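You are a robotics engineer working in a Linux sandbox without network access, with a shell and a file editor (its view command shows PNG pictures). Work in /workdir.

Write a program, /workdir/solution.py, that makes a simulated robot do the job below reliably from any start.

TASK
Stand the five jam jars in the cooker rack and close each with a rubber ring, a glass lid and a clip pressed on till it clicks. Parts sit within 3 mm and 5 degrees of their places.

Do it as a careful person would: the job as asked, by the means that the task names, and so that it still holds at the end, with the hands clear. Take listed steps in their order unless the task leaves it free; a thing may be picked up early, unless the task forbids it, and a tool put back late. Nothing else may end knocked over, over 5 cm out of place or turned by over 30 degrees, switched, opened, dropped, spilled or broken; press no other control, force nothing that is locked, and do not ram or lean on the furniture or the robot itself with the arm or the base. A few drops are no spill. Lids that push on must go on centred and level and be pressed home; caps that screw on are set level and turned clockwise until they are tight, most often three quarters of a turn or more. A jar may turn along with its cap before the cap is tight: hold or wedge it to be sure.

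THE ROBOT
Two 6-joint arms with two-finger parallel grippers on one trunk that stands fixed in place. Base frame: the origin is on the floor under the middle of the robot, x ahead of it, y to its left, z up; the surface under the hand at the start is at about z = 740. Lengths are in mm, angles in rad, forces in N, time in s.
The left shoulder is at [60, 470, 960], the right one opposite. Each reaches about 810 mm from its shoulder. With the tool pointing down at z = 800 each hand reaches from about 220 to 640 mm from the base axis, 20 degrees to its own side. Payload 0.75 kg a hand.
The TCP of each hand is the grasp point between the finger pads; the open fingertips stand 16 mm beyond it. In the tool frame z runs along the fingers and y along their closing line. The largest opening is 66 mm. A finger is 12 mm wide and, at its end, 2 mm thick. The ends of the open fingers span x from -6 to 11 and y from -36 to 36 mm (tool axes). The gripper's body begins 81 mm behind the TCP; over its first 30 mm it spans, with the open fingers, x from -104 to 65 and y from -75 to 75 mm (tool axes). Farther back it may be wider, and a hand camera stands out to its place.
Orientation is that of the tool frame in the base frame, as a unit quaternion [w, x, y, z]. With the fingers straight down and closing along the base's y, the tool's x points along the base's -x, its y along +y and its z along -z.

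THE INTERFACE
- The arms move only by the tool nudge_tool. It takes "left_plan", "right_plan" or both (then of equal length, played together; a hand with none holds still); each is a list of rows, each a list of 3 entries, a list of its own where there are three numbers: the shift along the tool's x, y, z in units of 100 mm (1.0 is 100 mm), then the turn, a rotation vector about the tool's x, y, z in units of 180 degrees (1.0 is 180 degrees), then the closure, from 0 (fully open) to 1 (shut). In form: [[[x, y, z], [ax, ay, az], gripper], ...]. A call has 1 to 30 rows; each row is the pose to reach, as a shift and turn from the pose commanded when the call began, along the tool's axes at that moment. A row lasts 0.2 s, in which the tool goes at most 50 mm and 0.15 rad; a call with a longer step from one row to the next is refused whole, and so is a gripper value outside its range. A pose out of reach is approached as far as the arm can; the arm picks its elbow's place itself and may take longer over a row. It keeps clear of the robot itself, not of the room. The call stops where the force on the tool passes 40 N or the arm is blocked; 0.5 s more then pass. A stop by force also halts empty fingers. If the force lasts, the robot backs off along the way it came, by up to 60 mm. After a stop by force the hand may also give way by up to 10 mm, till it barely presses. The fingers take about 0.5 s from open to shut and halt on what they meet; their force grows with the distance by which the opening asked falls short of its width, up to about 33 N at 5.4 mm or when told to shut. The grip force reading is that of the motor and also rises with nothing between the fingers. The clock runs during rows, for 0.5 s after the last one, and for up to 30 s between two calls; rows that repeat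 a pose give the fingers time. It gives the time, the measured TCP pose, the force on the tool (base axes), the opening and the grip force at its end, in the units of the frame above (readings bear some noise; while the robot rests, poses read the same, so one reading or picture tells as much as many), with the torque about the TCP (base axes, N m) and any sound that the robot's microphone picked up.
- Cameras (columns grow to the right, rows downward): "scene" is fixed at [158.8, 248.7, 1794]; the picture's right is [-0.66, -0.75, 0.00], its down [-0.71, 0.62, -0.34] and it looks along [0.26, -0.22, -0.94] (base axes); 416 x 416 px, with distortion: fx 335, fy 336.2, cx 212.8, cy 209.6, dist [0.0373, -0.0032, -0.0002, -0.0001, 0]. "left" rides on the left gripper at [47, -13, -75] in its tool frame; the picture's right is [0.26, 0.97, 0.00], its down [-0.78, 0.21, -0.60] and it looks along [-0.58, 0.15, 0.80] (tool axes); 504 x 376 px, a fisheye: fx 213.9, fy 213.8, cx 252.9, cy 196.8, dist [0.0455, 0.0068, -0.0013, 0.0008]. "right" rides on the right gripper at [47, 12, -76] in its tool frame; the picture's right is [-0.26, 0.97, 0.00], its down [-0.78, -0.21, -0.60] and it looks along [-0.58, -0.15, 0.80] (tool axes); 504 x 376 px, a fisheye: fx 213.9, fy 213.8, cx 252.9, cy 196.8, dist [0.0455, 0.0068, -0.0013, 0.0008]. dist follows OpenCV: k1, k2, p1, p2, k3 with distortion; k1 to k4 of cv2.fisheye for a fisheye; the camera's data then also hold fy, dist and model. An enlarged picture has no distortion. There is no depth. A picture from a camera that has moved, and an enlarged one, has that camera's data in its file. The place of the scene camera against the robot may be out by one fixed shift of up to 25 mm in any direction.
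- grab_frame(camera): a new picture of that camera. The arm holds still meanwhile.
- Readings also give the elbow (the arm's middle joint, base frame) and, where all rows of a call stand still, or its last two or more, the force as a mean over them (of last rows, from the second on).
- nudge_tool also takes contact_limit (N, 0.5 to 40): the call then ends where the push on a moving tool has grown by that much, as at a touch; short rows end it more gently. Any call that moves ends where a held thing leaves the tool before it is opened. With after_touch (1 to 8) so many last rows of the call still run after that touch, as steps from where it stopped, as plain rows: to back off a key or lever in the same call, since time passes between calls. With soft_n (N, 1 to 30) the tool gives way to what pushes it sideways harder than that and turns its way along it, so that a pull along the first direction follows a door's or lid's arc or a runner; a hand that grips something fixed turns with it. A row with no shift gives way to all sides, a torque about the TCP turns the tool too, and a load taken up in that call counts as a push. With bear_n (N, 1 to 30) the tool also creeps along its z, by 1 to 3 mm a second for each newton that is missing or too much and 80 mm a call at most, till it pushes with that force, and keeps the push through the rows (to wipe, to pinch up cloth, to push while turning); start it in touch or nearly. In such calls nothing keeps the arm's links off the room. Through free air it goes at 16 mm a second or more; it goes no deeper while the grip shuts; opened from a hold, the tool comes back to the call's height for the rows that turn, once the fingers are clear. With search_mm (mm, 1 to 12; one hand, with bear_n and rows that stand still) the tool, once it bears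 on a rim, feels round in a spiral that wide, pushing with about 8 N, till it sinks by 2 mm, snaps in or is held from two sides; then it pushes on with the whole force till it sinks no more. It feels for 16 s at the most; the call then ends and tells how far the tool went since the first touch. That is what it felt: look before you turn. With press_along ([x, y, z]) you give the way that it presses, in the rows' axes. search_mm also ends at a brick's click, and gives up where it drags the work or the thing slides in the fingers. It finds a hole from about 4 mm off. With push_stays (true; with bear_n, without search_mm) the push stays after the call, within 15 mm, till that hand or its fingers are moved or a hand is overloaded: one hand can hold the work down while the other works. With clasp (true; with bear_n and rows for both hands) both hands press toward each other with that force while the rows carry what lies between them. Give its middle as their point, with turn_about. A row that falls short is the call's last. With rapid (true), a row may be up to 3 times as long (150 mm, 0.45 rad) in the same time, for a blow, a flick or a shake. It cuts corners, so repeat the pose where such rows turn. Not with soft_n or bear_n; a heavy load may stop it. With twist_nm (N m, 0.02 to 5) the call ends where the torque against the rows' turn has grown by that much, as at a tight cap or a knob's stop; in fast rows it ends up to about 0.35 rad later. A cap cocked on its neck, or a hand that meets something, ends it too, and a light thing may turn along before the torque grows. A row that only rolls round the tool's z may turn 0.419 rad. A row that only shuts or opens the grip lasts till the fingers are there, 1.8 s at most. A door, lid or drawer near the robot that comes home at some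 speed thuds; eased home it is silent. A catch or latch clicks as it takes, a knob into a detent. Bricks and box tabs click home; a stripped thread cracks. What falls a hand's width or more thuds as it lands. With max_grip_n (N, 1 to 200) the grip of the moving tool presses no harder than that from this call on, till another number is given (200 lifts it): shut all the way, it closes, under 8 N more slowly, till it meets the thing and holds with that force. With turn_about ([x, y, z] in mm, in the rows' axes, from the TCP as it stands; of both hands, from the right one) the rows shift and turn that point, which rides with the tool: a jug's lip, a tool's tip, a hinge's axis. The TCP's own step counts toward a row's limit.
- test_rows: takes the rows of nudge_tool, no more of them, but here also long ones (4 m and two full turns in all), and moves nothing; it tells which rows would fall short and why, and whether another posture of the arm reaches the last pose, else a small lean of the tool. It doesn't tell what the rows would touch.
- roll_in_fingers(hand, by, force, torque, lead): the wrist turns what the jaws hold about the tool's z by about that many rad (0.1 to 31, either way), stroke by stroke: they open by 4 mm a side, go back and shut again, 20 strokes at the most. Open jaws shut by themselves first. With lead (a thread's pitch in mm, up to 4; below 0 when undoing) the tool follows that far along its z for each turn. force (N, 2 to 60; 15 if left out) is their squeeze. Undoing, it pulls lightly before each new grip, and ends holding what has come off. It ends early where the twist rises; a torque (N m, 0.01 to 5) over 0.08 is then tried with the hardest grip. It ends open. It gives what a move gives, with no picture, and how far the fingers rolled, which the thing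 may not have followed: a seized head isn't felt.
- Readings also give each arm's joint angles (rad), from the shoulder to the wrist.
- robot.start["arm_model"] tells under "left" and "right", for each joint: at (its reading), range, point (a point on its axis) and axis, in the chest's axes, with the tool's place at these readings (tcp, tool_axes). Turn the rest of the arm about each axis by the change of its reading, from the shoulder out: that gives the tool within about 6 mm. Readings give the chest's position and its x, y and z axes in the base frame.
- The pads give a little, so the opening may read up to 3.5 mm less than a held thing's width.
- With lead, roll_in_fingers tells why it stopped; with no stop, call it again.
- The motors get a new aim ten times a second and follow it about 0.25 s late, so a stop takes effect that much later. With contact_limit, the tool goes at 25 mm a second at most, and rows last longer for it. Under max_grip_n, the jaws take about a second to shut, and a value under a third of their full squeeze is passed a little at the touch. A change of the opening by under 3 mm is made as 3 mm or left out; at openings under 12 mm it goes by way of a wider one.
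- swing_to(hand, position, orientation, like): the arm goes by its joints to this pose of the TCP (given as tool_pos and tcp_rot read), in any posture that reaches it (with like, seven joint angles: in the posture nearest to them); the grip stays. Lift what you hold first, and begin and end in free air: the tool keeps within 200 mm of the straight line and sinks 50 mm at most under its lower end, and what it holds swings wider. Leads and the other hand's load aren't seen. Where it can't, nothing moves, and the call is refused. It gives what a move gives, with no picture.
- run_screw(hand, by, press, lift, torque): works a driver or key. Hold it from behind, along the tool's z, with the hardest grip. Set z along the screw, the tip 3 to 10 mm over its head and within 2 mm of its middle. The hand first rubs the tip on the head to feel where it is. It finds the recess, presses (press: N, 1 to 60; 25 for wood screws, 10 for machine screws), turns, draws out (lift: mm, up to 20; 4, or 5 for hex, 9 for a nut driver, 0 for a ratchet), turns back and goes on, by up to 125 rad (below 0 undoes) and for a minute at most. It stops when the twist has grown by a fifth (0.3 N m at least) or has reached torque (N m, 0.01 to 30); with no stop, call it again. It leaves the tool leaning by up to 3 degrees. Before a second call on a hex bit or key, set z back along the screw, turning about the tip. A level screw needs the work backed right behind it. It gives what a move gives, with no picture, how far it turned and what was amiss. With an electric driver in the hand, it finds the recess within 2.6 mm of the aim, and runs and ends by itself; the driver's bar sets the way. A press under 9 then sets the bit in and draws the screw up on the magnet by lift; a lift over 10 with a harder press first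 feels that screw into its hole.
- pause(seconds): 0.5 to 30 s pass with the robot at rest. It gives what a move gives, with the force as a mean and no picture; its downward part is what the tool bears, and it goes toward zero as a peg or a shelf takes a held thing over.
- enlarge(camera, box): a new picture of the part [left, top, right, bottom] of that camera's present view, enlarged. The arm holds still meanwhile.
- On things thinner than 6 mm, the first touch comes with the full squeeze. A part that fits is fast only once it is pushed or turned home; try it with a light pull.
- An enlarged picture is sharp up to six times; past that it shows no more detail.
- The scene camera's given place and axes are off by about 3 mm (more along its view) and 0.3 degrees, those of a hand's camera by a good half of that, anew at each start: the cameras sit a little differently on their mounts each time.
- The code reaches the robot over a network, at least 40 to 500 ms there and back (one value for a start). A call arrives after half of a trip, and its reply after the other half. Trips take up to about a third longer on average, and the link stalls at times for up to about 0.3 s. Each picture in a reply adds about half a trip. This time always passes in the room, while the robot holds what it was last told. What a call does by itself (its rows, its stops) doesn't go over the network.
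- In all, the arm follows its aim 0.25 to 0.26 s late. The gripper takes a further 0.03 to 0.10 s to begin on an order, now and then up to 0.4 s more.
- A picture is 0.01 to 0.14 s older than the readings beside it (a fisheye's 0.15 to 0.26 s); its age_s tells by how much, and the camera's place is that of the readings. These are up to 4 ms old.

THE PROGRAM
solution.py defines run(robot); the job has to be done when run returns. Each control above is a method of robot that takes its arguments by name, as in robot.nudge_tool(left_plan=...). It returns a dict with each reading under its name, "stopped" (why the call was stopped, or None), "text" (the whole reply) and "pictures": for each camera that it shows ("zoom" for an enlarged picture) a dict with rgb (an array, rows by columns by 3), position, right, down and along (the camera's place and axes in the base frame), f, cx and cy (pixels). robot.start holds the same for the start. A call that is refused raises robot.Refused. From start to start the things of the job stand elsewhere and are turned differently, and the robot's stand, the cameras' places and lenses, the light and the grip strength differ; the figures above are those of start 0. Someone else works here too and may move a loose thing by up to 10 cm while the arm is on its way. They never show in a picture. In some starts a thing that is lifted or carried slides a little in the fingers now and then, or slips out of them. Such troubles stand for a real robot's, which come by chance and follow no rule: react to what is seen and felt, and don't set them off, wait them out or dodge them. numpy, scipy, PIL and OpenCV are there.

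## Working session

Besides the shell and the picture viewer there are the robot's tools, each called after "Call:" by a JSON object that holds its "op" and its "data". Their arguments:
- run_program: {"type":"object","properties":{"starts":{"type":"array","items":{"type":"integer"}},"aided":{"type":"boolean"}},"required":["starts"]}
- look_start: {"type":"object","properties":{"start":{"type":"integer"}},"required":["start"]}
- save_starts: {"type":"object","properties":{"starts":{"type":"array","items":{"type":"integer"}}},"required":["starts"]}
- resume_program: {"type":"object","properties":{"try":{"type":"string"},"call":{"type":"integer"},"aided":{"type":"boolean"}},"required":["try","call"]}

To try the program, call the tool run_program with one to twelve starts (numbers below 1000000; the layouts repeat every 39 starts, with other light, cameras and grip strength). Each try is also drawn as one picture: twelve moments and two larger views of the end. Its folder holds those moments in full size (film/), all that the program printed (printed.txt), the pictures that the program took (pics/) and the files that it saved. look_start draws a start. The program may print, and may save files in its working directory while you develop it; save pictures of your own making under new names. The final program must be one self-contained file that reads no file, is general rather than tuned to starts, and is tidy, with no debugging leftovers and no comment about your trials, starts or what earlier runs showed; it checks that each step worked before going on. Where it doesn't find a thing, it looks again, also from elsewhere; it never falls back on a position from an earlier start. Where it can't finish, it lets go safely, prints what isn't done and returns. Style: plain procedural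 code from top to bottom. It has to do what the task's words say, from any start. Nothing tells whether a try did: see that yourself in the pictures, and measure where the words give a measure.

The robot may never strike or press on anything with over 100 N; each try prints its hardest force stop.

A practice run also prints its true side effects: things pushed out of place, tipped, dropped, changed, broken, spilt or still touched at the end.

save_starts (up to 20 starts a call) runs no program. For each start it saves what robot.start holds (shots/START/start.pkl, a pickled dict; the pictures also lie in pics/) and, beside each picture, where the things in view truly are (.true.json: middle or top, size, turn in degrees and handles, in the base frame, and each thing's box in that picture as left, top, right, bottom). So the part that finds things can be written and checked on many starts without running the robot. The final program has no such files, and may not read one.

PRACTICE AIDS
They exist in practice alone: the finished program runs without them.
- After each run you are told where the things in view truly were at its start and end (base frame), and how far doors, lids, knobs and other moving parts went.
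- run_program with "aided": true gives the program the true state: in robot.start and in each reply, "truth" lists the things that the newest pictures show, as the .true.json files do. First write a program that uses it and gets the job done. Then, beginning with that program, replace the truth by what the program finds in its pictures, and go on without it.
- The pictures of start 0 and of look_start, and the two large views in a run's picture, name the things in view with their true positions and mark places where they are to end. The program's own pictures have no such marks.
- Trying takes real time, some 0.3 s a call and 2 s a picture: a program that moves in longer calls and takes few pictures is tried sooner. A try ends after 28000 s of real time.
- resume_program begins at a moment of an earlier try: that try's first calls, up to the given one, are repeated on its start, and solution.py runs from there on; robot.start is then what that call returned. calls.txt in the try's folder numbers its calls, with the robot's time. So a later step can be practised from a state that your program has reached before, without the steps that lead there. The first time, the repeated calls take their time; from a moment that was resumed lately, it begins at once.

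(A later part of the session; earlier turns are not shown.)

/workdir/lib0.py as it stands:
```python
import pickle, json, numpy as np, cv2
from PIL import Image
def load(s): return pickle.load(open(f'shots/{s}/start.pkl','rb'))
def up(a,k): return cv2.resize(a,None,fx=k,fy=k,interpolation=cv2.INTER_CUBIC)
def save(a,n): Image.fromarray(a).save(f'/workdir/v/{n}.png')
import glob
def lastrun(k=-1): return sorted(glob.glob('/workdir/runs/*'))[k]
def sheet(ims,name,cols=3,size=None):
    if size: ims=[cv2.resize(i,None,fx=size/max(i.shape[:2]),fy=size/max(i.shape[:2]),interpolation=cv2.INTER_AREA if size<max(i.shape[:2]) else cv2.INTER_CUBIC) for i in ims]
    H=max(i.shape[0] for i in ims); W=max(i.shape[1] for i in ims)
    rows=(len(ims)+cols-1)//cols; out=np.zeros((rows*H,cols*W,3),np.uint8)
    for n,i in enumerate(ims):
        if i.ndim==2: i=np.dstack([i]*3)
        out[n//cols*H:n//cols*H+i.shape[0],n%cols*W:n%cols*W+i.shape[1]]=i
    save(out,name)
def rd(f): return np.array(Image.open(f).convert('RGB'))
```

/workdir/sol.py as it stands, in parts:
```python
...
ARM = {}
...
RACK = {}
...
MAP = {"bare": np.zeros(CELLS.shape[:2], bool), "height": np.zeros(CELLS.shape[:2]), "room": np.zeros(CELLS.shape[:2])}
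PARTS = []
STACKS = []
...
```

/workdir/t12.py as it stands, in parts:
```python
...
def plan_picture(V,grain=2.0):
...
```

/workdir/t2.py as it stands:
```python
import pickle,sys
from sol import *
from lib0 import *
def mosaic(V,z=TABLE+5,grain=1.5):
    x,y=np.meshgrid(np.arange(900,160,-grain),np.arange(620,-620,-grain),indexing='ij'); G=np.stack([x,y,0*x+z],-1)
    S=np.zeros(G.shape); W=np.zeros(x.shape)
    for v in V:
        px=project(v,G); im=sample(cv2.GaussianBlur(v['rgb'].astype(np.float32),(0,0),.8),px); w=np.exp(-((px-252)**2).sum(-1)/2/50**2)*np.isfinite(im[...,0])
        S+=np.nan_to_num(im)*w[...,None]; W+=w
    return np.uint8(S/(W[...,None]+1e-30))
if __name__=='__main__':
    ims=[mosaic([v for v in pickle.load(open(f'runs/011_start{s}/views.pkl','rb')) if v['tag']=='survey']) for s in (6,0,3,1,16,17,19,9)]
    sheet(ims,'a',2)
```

Call:
{"op": "run_program", "data": {"starts": [0,1,2,3,4,5,6,7,8,9]}}

```text
start 0: the program ran to its end; ended at 162 s after 140 calls; force stops 0; side effects: none; picture: runs/018_start0/film.png
truly, at the start (base frame, mm): cooker rack middle [490.0, -32.0, 761.0], turned -98.0 degrees; jam jar middle [759.0, 385.0, 773.0], turned 24.0 degrees; rubber ring middle [592.0, -232.0, 761.0], turned -72.0 degrees; glass lid middle [424.0, -220.0, 745.0], turned -96.0 degrees; jam jar middle [630.0, 169.0, 773.0], turned 22.0 degrees; rubber ring middle [590.0, -315.0, 761.0], turned -127.0 degrees; glass lid middle [335.0, -422.0, 745.0], turned 117.0 degrees; jam jar middle [666.0, 344.0, 773.0], turned -50.0 degrees; rubber ring middle [586.0, -403.0, 761.0], turned -87.0 degrees; glass lid middle [685.0, -357.0, 745.0], turned -168.0 degrees; jam jar middle [454.0, 409.0, 773.0], turned -92.0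 degrees; rubber ring middle [512.0, -274.0, 761.0], turned -52.0 degrees; glass lid middle [328.0, -246.0, 745.0], turned -140.0 degrees; jam jar middle [439.0, 215.0, 773.0], turned -105.0 degrees; rubber ring middle [509.0, -356.0, 761.0], turned -107.0 degrees; glass lid middle [378.0, -335.0, 745.0], turned -93.0 degrees
truly, at the end (base frame, mm): cooker rack middle [490.0, -32.0, 761.0], turned -98.0 degrees; jam jar middle [759.0, 385.0, 773.0], turned 24.0 degrees; rubber ring middle [592.0, -232.0, 761.0], turned -72.0 degrees; glass lid middle [424.0, -220.0, 745.0], turned -96.0 degrees; jam jar middle [630.0, 169.0, 773.0], turned 22.0 degrees; rubber ring middle [590.0, -315.0, 761.0], turned -127.0 degrees; glass lid middle [335.0, -422.0, 745.0], turned 117.0 degrees; jam jar middle [666.0, 344.0, 773.0], turned -50.0 degrees; rubber ring middle [586.0, -403.0, 761.0], turned -87.0 degrees; glass lid middle [685.0, -357.0, 745.0], turned -168.0 degrees; jam jar middle [454.0, 409.0, 773.0], turned -92.0 degrees; rubber ring middle [512.0, -274.0, 761.0], turned -52.0 degrees; glass lid middle [328.0, -246.0, 745.0], turned -140.0 degrees; jam jar middle [439.0, 215.0, 773.0], turned -105.0 degrees; rubber ring middle [509.0, -356.0, 761.0], turned -107.0 degrees; glass lid middle [378.0, -335.0, 745.0], turned -93.0 degrees

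start 1: the program ran to its end; ended at 161 s after 137 calls; force stops 0; side effects: none; picture: runs/018_start1/film.png
truly, at the start (base frame, mm): cooker rack middle [514.0, -61.0, 761.0], turned 180.0 degrees; jam jar middle [466.0, 303.0, 773.0], turned 131.0 degrees; rubber ring middle [587.0, -242.0, 761.0], turned -66.0 degrees; glass lid middle [377.0, -224.0, 745.0], turned -100.0 degrees; jam jar middle [553.0, 202.0, 773.0], turned -1.0 degrees; rubber ring middle [593.0, -324.0, 761.0], turned -121.0 degrees; glass lid middle [428.0, -300.0, 745.0], turned -90.0 degrees; jam jar middle [538.0, 426.0, 773.0], turned 166.0 degrees; rubber ring middle [599.0, -413.0, 761.0], turned -81.0 degrees; glass lid middle [400.0, -421.0, 745.0], turned -74.0 degrees; jam jar middle [324.0, 123.0, 773.0], turned 61.0 degrees; rubber ring middle [512.0, -292.0, 761.0], turned -46.0 degrees; glass lid middle [271.0, -198.0, 745.0], turned 56.0 degrees; jam jar middle [368.0, 249.0, 773.0], turned 90.0 degrees; rubber ring middle [517.0, -374.0, 761.0], turned -101.0 degrees; glass lid middle [311.0, -433.0, 745.0], turned -8.0 degrees
truly, at the end (base frame, mm): cooker rack middle [514.0, -61.0, 761.0], turned 180.0 degrees; jam jar middle [466.0, 303.0, 773.0], turned 131.0 degrees; rubber ring middle [587.0, -242.0, 761.0], turned -66.0 degrees; glass lid middle [377.0, -224.0, 745.0], turned -100.0 degrees; jam jar middle [553.0, 202.0, 773.0], turned -1.0 degrees; rubber ring middle [593.0, -324.0, 761.0], turned -121.0 degrees; glass lid middle [428.0, -300.0, 745.0], turned -90.0 degrees; jam jar middle [538.0, 426.0, 773.0], turned 166.0 degrees; rubber ring middle [599.0, -413.0, 761.0], turned -81.0 degrees; glass lid middle [400.0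, -421.0, 745.0], turned -74.0 degrees; jam jar middle [324.0, 123.0, 773.0], turned 61.0 degrees; rubber ring middle [512.0, -292.0, 761.0], turned -46.0 degrees; glass lid middle [271.0, -198.0, 745.0], turned 56.0 degrees; jam jar middle [368.0, 249.0, 773.0], turned 90.0 degrees; rubber ring middle [517.0, -374.0, 761.0], turned -101.0 degrees; glass lid middle [311.0, -433.0, 745.0], turned -8.0 degrees

start 2: the program ran to its end; ended at 169 s after 140 calls; force stops 0; side effects: none; picture: runs/018_start2/film.png
truly, at the start (base frame, mm): cooker rack middle [516.0, 38.0, 761.0], turned -94.0 degrees; jam jar middle [330.0, 211.0, 773.0], turned 106.0 degrees; rubber ring middle [571.0, -211.0, 761.0], turned -71.0 degrees; glass lid middle [305.0, 40.0, 745.0], turned 139.0 degrees; jam jar middle [462.0, 489.0, 773.0], turned -172.0 degrees; rubber ring middle [571.0, -293.0, 761.0], turned -126.0 degrees; glass lid middle [388.0, -186.0, 745.0], turned 83.0 degrees; jam jar middle [560.0, 451.0, 773.0], turned 30.0 degrees; rubber ring middle [569.0, -382.0, 761.0], turned -86.0 degrees; glass lid middle [310.0, -388.0, 745.0], turned 131.0 degrees; jam jar middle [420.0, 290.0, 773.0], turned 50.0 degrees; rubber ring middle [493.0, -254.0, 761.0], turned -51.0 degrees; glass lid middle [301.0, -131.0, 745.0], turned 46.0 degrees; jam jar middle [571.0, 280.0, 773.0], turned -44.0 degrees; rubber ring middle [491.0, -337.0, 761.0], turned -106.0 degrees; glass lid middle [322.0, -292.0, 745.0], turned 149.0 degrees
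truly, at the end (base frame, mm): cooker rack middle [516.0, 38.0, 761.0], turned -94.0 degrees; jam jar middle [330.0, 211.0, 773.0], turned 106.0 degrees; rubber ring middle [571.0, -211.0, 761.0], turned -71.0 degrees; glass lid middle [305.0, 40.0, 745.0], turned 139.0 degrees; jam jar middle [462.0, 489.0, 773.0], turned -172.0 degrees; rubber ring middle [571.0, -293.0, 761.0], turned -126.0 degrees; glass lid middle [388.0, -186.0, 745.0], turned 83.0 degrees; jam jar middle [560.0, 451.0, 773.0], turned 30.0 degrees; rubber ring middle [569.0, -382.0, 761.0], turned -86.0 degrees; glass lid middle [310.0, -388.0, 745.0], turned 131.0 degrees; jam jar middle [420.0, 290.0, 773.0], turned 50.0 degrees; rubber ring middle [493.0, -254.0, 761.0], turned -51.0 degrees; glass lid middle [301.0, -131.0, 745.0], turned 46.0 degrees; jam jar middle [571.0, 280.0, 773.0], turned -44.0 degrees; rubber ring middle [491.0, -337.0, 761.0], turned -106.0 degrees; glass lid middle [322.0, -292.0, 745.0], turned 149.0 degrees

start 3: the program ran to its end; ended at 164 s after 134 calls; force stops 0; side effects: none; picture: runs/018_start3/film.png
truly, at the start (base frame, mm): cooker rack middle [556.0, 98.0, 761.0], turned -106.0 degrees; jam jar middle [786.0, 409.0, 773.0], turned -129.0 degrees; rubber ring middle [643.0, -162.0, 761.0], turned -70.0 degrees; glass lid middle [463.0, -112.0, 745.0], turned -94.0 degrees; jam jar middle [626.0, 313.0, 773.0], turned -119.0 degrees; rubber ring middle [644.0, -244.0, 761.0], turned -125.0 degrees; glass lid middle [445.0, -210.0, 745.0], turned -86.0 degrees; jam jar middle [518.0, 352.0, 773.0], turned -72.0 degrees; rubber ring middle [644.0, -333.0, 761.0], turned -85.0 degrees; glass lid middle [381.0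, -349.0, 745.0], turned -156.0 degrees; jam jar middle [655.0, 420.0, 773.0], turned 164.0 degrees; rubber ring middle [565.0, -207.0, 761.0], turned -50.0 degrees; glass lid middle [361.0, 1.0, 745.0], turned -152.0 degrees; jam jar middle [325.0, 260.0, 773.0], turned 141.0 degrees; rubber ring middle [565.0, -289.0, 761.0], turned -105.0 degrees; glass lid middle [364.0, -161.0, 745.0], turned 100.0 degrees
truly, at the end (base frame, mm): cooker rack middle [556.0, 98.0, 761.0], turned -106.0 degrees; jam jar middle [786.0, 409.0, 773.0], turned -129.0 degrees; rubber ring middle [643.0, -162.0, 761.0], turned -70.0 degrees; glass lid middle [463.0, -112.0, 745.0], turned -94.0 degrees; jam jar middle [626.0, 313.0, 773.0], turned -119.0 degrees; rubber ring middle [644.0, -244.0, 761.0], turned -125.0 degrees; glass lid middle [445.0, -210.0, 745.0], turned -86.0 degrees; jam jar middle [518.0, 352.0, 773.0], turned -72.0 degrees; rubber ring middle [644.0, -333.0, 761.0], turned -85.0 degrees; glass lid middle [381.0, -349.0, 745.0], turned -156.0 degrees; jam jar middle [655.0, 420.0, 773.0], turned 164.0 degrees; rubber ring middle [565.0, -207.0, 761.0], turned -50.0 degrees; glass lid middle [361.0, 1.0, 745.0], turned -152.0 degrees; jam jar middle [325.0, 260.0, 773.0], turned 141.0 degrees; rubber ring middle [565.0, -289.0, 761.0], turned -105.0 degrees; glass lid middle [364.0, -161.0, 745.0], turned 100.0 degrees

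start 4: the program ran to its end; ended at 161 s after 140 calls; force stops 0; side effects: none; picture: runs/018_start4/film.png
truly, at the start (base frame, mm): cooker rack middle [421.0, -34.0, 761.0], turned -91.0 degrees; jam jar middle [532.0, 322.0, 773.0], turned -83.0 degrees; rubber ring middle [547.0, -236.0, 761.0], turned -78.0 degrees; glass lid middle [337.0, -213.0, 745.0], turned -17.0 degrees; jam jar middle [377.0, 153.0, 773.0], turned 150.0 degrees; rubber ring middle [535.0, -318.0, 761.0], turned -133.0 degrees; glass lid middle [340.0, -374.0, 745.0], turned 145.0 degrees; jam jar middle [707.0, 208.0, 773.0], turned -93.0 degrees; rubber ring middle [522.0, -405.0, 761.0], turned -93.0 degrees; glass lid middle [244.0, -325.0, 745.0], turned 100.0 degrees; jam jar middle [446.0, 311.0, 773.0], turned 64.0 degrees; rubber ring middle [463.0, -269.0, 761.0], turned -58.0 degrees; glass lid middle [231.0, -50.0, 745.0], turned -28.0 degrees; jam jar middle [648.0, 327.0, 773.0], turned -87.0 degrees; rubber ring middle [450.0, -350.0, 761.0], turned -113.0 degrees; glass lid middle [254.0, -176.0, 745.0], turned -9.0 degrees
truly, at the end (base frame, mm): cooker rack middle [421.0, -34.0, 761.0], turned -91.0 degrees; jam jar middle [532.0, 322.0, 773.0], turned -83.0 degrees; rubber ring middle [547.0, -236.0, 761.0], turned -78.0 degrees; glass lid middle [337.0, -213.0, 745.0], turned -17.0 degrees; jam jar middle [377.0, 153.0, 773.0], turned 150.0 degrees; rubber ring middle [535.0, -318.0, 761.0], turned -133.0 degrees; glass lid middle [340.0, -374.0, 745.0], turned 145.0 degrees; jam jar middle [707.0, 208.0, 773.0], turned -93.0 degrees; rubber ring middle [522.0, -405.0, 761.0], turned -93.0 degrees; glass lid middle [244.0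, -325.0, 745.0], turned 100.0 degrees; jam jar middle [446.0, 311.0, 773.0], turned 64.0 degrees; rubber ring middle [463.0, -269.0, 761.0], turned -58.0 degrees; glass lid middle [231.0, -50.0, 745.0], turned -28.0 degrees; jam jar middle [648.0, 327.0, 773.0], turned -87.0 degrees; rubber ring middle [450.0, -350.0, 761.0], turned -113.0 degrees; glass lid middle [254.0, -176.0, 745.0], turned -9.0 degrees

start 5: the program ran to its end; ended at 202 s after 134 calls; force stops 0; side effects: none; picture: runs/018_start5/film.png
truly, at the start (base frame, mm): cooker rack middle [492.0, -67.0, 761.0], turned -94.0 degrees; jam jar middle [526.0, 173.0, 773.0], turned 116.0 degrees; rubber ring middle [594.0, -294.0, 761.0], turned -70.0 degrees; glass lid middle [428.0, -264.0, 745.0], turned -90.0 degrees; jam jar middle [698.0, 369.0, 773.0], turned -19.0 degrees; rubber ring middle [594.0, -376.0, 761.0], turned -125.0 degrees; glass lid middle [306.0, -128.0, 745.0], turned 84.0 degrees; jam jar middle [689.0, 157.0, 773.0], turned 17.0 degrees; rubber ring middle [593.0, -465.0, 761.0], turned -85.0 degrees; glass lid middle [412.0, -453.0, 745.0], turned 58.0 degrees; jam jar middle [386.0, 336.0, 773.0], turned 22.0 degrees; rubber ring middle [516.0, -338.0, 761.0], turned -50.0 degrees; glass lid middle [323.0, -273.0, 745.0], turned -101.0 degrees; jam jar middle [560.0, 296.0, 773.0], turned 77.0 degrees; rubber ring middle [514.0, -420.0, 761.0], turned -105.0 degrees; glass lid middle [407.0, -363.0, 745.0], turned -74.0 degrees
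truly, at the end (base frame, mm): cooker rack middle [492.0, -67.0, 761.0], turned -94.0 degrees; jam jar middle [526.0, 173.0, 773.0], turned 116.0 degrees; rubber ring middle [594.0, -294.0, 761.0], turned -70.0 degrees; glass lid middle [428.0, -264.0, 745.0], turned -90.0 degrees; jam jar middle [698.0, 369.0, 773.0], turned -19.0 degrees; rubber ring middle [594.0, -376.0, 761.0], turned -125.0 degrees; glass lid middle [306.0, -128.0, 745.0], turned 84.0 degrees; jam jar middle [689.0, 157.0, 773.0], turned 17.0 degrees; rubber ring middle [593.0, -465.0, 761.0], turned -85.0 degrees; glass lid middle [412.0, -453.0, 745.0], turned 58.0 degrees; jam jar middle [386.0, 336.0, 773.0], turned 22.0 degrees; rubber ring middle [516.0, -338.0, 761.0], turned -50.0 degrees; glass lid middle [323.0, -273.0, 745.0], turned -101.0 degrees; jam jar middle [560.0, 296.0, 773.0], turned 77.0 degrees; rubber ring middle [514.0, -420.0, 761.0], turned -105.0 degrees; glass lid middle [407.0, -363.0, 745.0], turned -74.0 degrees

start 6: the program ran to its end; ended at 185 s after 140 calls; force stops 0; side effects: none; picture: runs/018_start6/film.png
truly, at the start (base frame, mm): cooker rack middle [467.0, 19.0, 761.0], turned -89.0 degrees; jam jar middle [480.0, 485.0, 773.0], turned -49.0 degrees; rubber ring middle [605.0, -162.0, 761.0], turned -68.0 degrees; glass lid middle [317.0, -168.0, 745.0], turned -137.0 degrees; jam jar middle [751.0, 328.0, 773.0], turned 145.0 degrees; rubber ring middle [609.0, -244.0, 761.0], turned -123.0 degrees; glass lid middle [430.0, -230.0, 745.0], turned -112.0 degrees; jam jar middle [555.0, 235.0, 773.0], turned 65.0 degrees; rubber ring middle [612.0, -333.0, 761.0], turned -83.0 degrees; glass lid middle [390.0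, -327.0, 745.0], turned -131.0 degrees; jam jar middle [322.0, 236.0, 773.0], turned 9.0 degrees; rubber ring middle [528.0, -210.0, 761.0], turned -48.0 degrees; glass lid middle [310.0, -1.0, 745.0], turned 179.0 degrees; jam jar middle [444.0, 232.0, 773.0], turned 167.0 degrees; rubber ring middle [531.0, -292.0, 761.0], turned -103.0 degrees; glass lid middle [288.0, -338.0, 745.0], turned -141.0 degrees
truly, at the end (base frame, mm): cooker rack middle [467.0, 19.0, 761.0], turned -89.0 degrees; jam jar middle [480.0, 485.0, 773.0], turned -49.0 degrees; rubber ring middle [605.0, -162.0, 761.0], turned -68.0 degrees; glass lid middle [317.0, -168.0, 745.0], turned -137.0 degrees; jam jar middle [751.0, 328.0, 773.0], turned 145.0 degrees; rubber ring middle [609.0, -244.0, 761.0], turned -123.0 degrees; glass lid middle [430.0, -230.0, 745.0], turned -112.0 degrees; jam jar middle [555.0, 235.0, 773.0], turned 65.0 degrees; rubber ring middle [612.0, -333.0, 761.0], turned -83.0 degrees; glass lid middle [390.0, -327.0, 745.0], turned -131.0 degrees; jam jar middle [322.0, 236.0, 773.0], turned 9.0 degrees; rubber ring middle [528.0, -210.0, 761.0], turned -48.0 degrees; glass lid middle [310.0, -1.0, 745.0], turned 179.0 degrees; jam jar middle [444.0, 232.0, 773.0], turned 167.0 degrees; rubber ring middle [531.0, -292.0, 761.0], turned -103.0 degrees; glass lid middle [288.0, -338.0, 745.0], turned -141.0 degrees

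start 7: the program ran to its end; ended at 165 s after 137 calls; force stops 0; side effects: none; picture: runs/018_start7/film.png
truly, at the start (base frame, mm): cooker rack middle [484.0, 69.0, 761.0], turned -91.0 degrees; jam jar middle [487.0, 504.0, 773.0], turned -136.0 degrees; rubber ring middle [590.0, -125.0, 761.0], turned -71.0 degrees; glass lid middle [352.0, -337.0, 745.0], turned 89.0 degrees; jam jar middle [579.0, 509.0, 773.0], turned -7.0 degrees; rubber ring middle [590.0, -207.0, 761.0], turned -126.0 degrees; glass lid middle [407.0, -181.0, 745.0], turned 5.0 degrees; jam jar middle [519.0, 273.0, 773.0], turned -53.0 degrees; rubber ring middle [589.0, -296.0, 761.0], turned -86.0 degrees; glass lid middle [428.0, -286.0, 745.0], turned -90.0 degrees; jam jar middle [379.0, 371.0, 773.0], turned 74.0 degrees; rubber ring middle [512.0, -168.0, 761.0], turned -51.0 degrees; glass lid middle [319.0, -111.0, 745.0], turned 104.0 degrees; jam jar middle [786.0, 411.0, 773.0], turned -175.0 degrees; rubber ring middle [510.0, -251.0, 761.0], turned -106.0 degrees; glass lid middle [316.0, -241.0, 745.0], turned -41.0 degrees
truly, at the end (base frame, mm): cooker rack middle [484.0, 69.0, 761.0], turned -91.0 degrees; jam jar middle [487.0, 504.0, 773.0], turned -136.0 degrees; rubber ring middle [590.0, -125.0, 761.0], turned -71.0 degrees; glass lid middle [352.0, -337.0, 745.0], turned 89.0 degrees; jam jar middle [579.0, 509.0, 773.0], turned -7.0 degrees; rubber ring middle [590.0, -207.0, 761.0], turned -126.0 degrees; glass lid middle [407.0, -181.0, 745.0], turned 5.0 degrees; jam jar middle [519.0, 273.0, 773.0], turned -53.0 degrees; rubber ring middle [589.0, -296.0, 761.0], turned -86.0 degrees; glass lid middle [428.0, -286.0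, 745.0], turned -90.0 degrees; jam jar middle [379.0, 371.0, 773.0], turned 74.0 degrees; rubber ring middle [512.0, -168.0, 761.0], turned -51.0 degrees; glass lid middle [319.0, -111.0, 745.0], turned 104.0 degrees; jam jar middle [786.0, 411.0, 773.0], turned -175.0 degrees; rubber ring middle [510.0, -251.0, 761.0], turned -106.0 degrees; glass lid middle [316.0, -241.0, 745.0], turned -41.0 degrees

start 8: the program ran to its end; ended at 161 s after 137 calls; force stops 0; side effects: none; picture: runs/018_start8/film.png
truly, at the start (base frame, mm): cooker rack middle [543.0, -19.0, 761.0], turned -96.0 degrees; jam jar middle [770.0, 285.0, 773.0], turned -126.0 degrees; rubber ring middle [647.0, -231.0, 761.0], turned -71.0 degrees; glass lid middle [352.0, -22.0, 745.0], turned 11.0 degrees; jam jar middle [535.0, 171.0, 773.0], turned -47.0 degrees; rubber ring middle [647.0, -314.0, 761.0], turned -126.0 degrees; glass lid middle [473.0, -234.0, 745.0], turned 111.0 degrees; jam jar middle [670.0, 210.0, 773.0], turned -92.0 degrees; rubber ring middle [645.0, -402.0, 761.0], turned -86.0 degrees; glass lid middle [464.0, -358.0, 745.0], turned -89.0 degrees; jam jar middle [637.0, 312.0, 773.0], turned 171.0 degrees; rubber ring middle [569.0, -275.0, 761.0], turned -51.0 degrees; glass lid middle [371.0, -283.0, 745.0], turned -41.0 degrees; jam jar middle [313.0, 66.0, 773.0], turned -53.0 degrees; rubber ring middle [567.0, -357.0, 761.0], turned -106.0 degrees; glass lid middle [373.0, -421.0, 745.0], turned -130.0 degrees
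truly, at the end (base frame, mm): cooker rack middle [543.0, -19.0, 761.0], turned -96.0 degrees; jam jar middle [770.0, 285.0, 773.0], turned -126.0 degrees; rubber ring middle [647.0, -231.0, 761.0], turned -71.0 degrees; glass lid middle [352.0, -22.0, 745.0], turned 11.0 degrees; jam jar middle [535.0, 171.0, 773.0], turned -47.0 degrees; rubber ring middle [647.0, -314.0, 761.0], turned -126.0 degrees; glass lid middle [473.0, -234.0, 745.0], turned 111.0 degrees; jam jar middle [670.0, 210.0, 773.0], turned -92.0 degrees; rubber ring middle [645.0, -402.0, 761.0], turned -86.0 degrees; glass lid middle [464.0, -358.0, 745.0], turned -89.0 degrees; jam jar middle [637.0, 312.0, 773.0], turned 171.0 degrees; rubber ring middle [569.0, -275.0, 761.0], turned -51.0 degrees; glass lid middle [371.0, -283.0, 745.0], turned -41.0 degrees; jam jar middle [313.0, 66.0, 773.0], turned -53.0 degrees; rubber ring middle [567.0, -357.0, 761.0], turned -106.0 degrees; glass lid middle [373.0, -421.0, 745.0], turned -130.0 degrees

start 9: the program ran to its end; ended at 184 s after 134 calls; force stops 0; side effects: none; picture: runs/018_start9/film.png
truly, at the start (base frame, mm): cooker rack middle [473.0, 123.0, 761.0], turned -89.0 degrees; jam jar middle [298.0, 482.0, 773.0], turned -42.0 degrees; rubber ring middle [605.0, -88.0, 761.0], turned -72.0 degrees; glass lid middle [306.0, 86.0, 745.0], turned -27.0 degrees; jam jar middle [600.0, 374.0, 773.0], turned -87.0 degrees; rubber ring middle [603.0, -170.0, 761.0], turned -127.0 degrees; glass lid middle [404.0, -85.0, 745.0], turned 95.0 degrees; jam jar middle [362.0, 391.0, 773.0], turned 18.0 degrees; rubber ring middle [599.0, -259.0, 761.0], turned -87.0 degrees; glass lid middle [429.0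, -268.0, 745.0], turned -102.0 degrees; jam jar middle [408.0, 484.0, 773.0], turned 131.0 degrees; rubber ring middle [526.0, -129.0, 761.0], turned -52.0 degrees; glass lid middle [316.0, -66.0, 745.0], turned 3.0 degrees; jam jar middle [442.0, 326.0, 773.0], turned -88.0 degrees; rubber ring middle [522.0, -211.0, 761.0], turned -107.0 degrees; glass lid middle [338.0, -284.0, 745.0], turned 93.0 degrees
truly, at the end (base frame, mm): cooker rack middle [473.0, 123.0, 761.0], turned -89.0 degrees; jam jar middle [298.0, 482.0, 773.0], turned -42.0 degrees; rubber ring middle [605.0, -88.0, 761.0], turned -72.0 degrees; glass lid middle [306.0, 86.0, 745.0], turned -27.0 degrees; jam jar middle [600.0, 374.0, 773.0], turned -87.0 degrees; rubber ring middle [603.0, -170.0, 761.0], turned -127.0 degrees; glass lid middle [404.0, -85.0, 745.0], turned 95.0 degrees; jam jar middle [362.0, 391.0, 773.0], turned 18.0 degrees; rubber ring middle [599.0, -259.0, 761.0], turned -87.0 degrees; glass lid middle [429.0, -268.0, 745.0], turned -102.0 degrees; jam jar middle [408.0, 484.0, 773.0], turned 131.0 degrees; rubber ring middle [526.0, -129.0, 761.0], turned -52.0 degrees; glass lid middle [316.0, -66.0, 745.0], turned 3.0 degrees; jam jar middle [442.0, 326.0, 773.0], turned -88.0 degrees; rubber ring middle [522.0, -211.0, 761.0], turned -107.0 degrees; glass lid middle [338.0, -284.0, 745.0], turned 93.0 degrees
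```

```bash
cd /workdir; for d in runs/018_*; do echo $d; grep -E "handles|^\[[0-9]+\] \[|STOP|TEXT|Error|real|fingers False" $d/out.txt | cut -c1-200; done
```

```text
runs/018_start0
[73] handles [4.  0.5 0.3 0.2 0.5]
[140] [-1, 0, 0, 0]
[140] real 230.28 cpu 38.51
runs/018_start1
[70] handles [0.2 0.6 0.3 0.3 4.3]
[137] [0, 0, 0, 0]
[137] real 238.25 cpu 39.72
runs/018_start2
[73] handles [4.  0.3 0.3 0.3 0.5]
[140] [0, 0, 0, 0]
[140] real 226.19 cpu 38.03
runs/018_start3
[67] handles [4.3 0.4 0.5 0.3 0.6]
[134] [0, 0, -4, 0]
[134] real 235.24 cpu 42.02
runs/018_start4
[73] handles [4.4 0.5 0.3 0.3 0.6]
[140] [-1, 0, 0, 0]
[140] real 229.61 cpu 38.44
runs/018_start5
[67] handles [3.7 0.2 0.2 0.2 0.4]
[134] [0, 0, 0, 0]
[134] real 255.2 cpu 38.84
runs/018_start6
[73] handles [4.2 0.4 0.2 0.3 0.3]
[140] [-1, 0, 0, 0]
[140] real 244.01 cpu 38.01
runs/018_start7
[70] handles [3.7 0.3 0.2 0.2 0.4]
[137] [-1, 0, 0, 0]
[137] real 241.37 cpu 38.53
runs/018_start8
[70] handles [3.7 0.2 0.3 0.3 0.3]
[137] [0, 0, 0, 0]
[137] real 238.63 cpu 38.7
runs/018_start9
[67] handles [3.6 0.5 0.3 0.2 0.5]
[134] [0, 0, 0, 0]
[134] real 237.0 cpu 37.77
```

```bash
cd /workdir && cat > t14.py <<'E'
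import pickle,sys,glob
from sol import *
from lib0 import *
from t12 import plan_picture
def state(d,k=0):
    a,r,p,st,m,n=pickle.load(open(sorted(glob.glob(d+'/state_*.pkl'),key=lambda f:int(f.split('_')[-1][:-4]))[k],'rb')); ARM.update(a); RACK.update(r); PARTS[:]=p; STACKS[:]=st; MAP.update(m); return n
if __name__=='__main__':
  ims=[]
  for d in sys.argv[1:]:
    d='runs/'+d; state(d); ims.append(plan_picture([v for v in pickle.load(open(d+'/views.pkl','rb')) if v['tag']=='survey']))
    print(d,[(p['kind'],p['pose'][0].round(),round(p['quality'],2)) for p in PARTS if p['quality']<.75])
  sheet(ims,'a',2)
E
OMP_NUM_THREADS=1 timeout 550 python3 t14.py 018_start{0,3,4,7,8,9}
```

```text
runs/018_start0 [('jar', array([578., 207., 740.]), 0.73)]
runs/018_start3 [('lid', array([725.,  34., 740.]), 0.63), ('lid', array([732., 144., 740.]), 0.61)]
runs/018_start4 [('jar', array([661., 208., 740.]), 0.62)]
runs/018_start7 [('jar', array([743., 416., 740.]), 0.63)]
runs/018_start8 []
runs/018_start9 []
```

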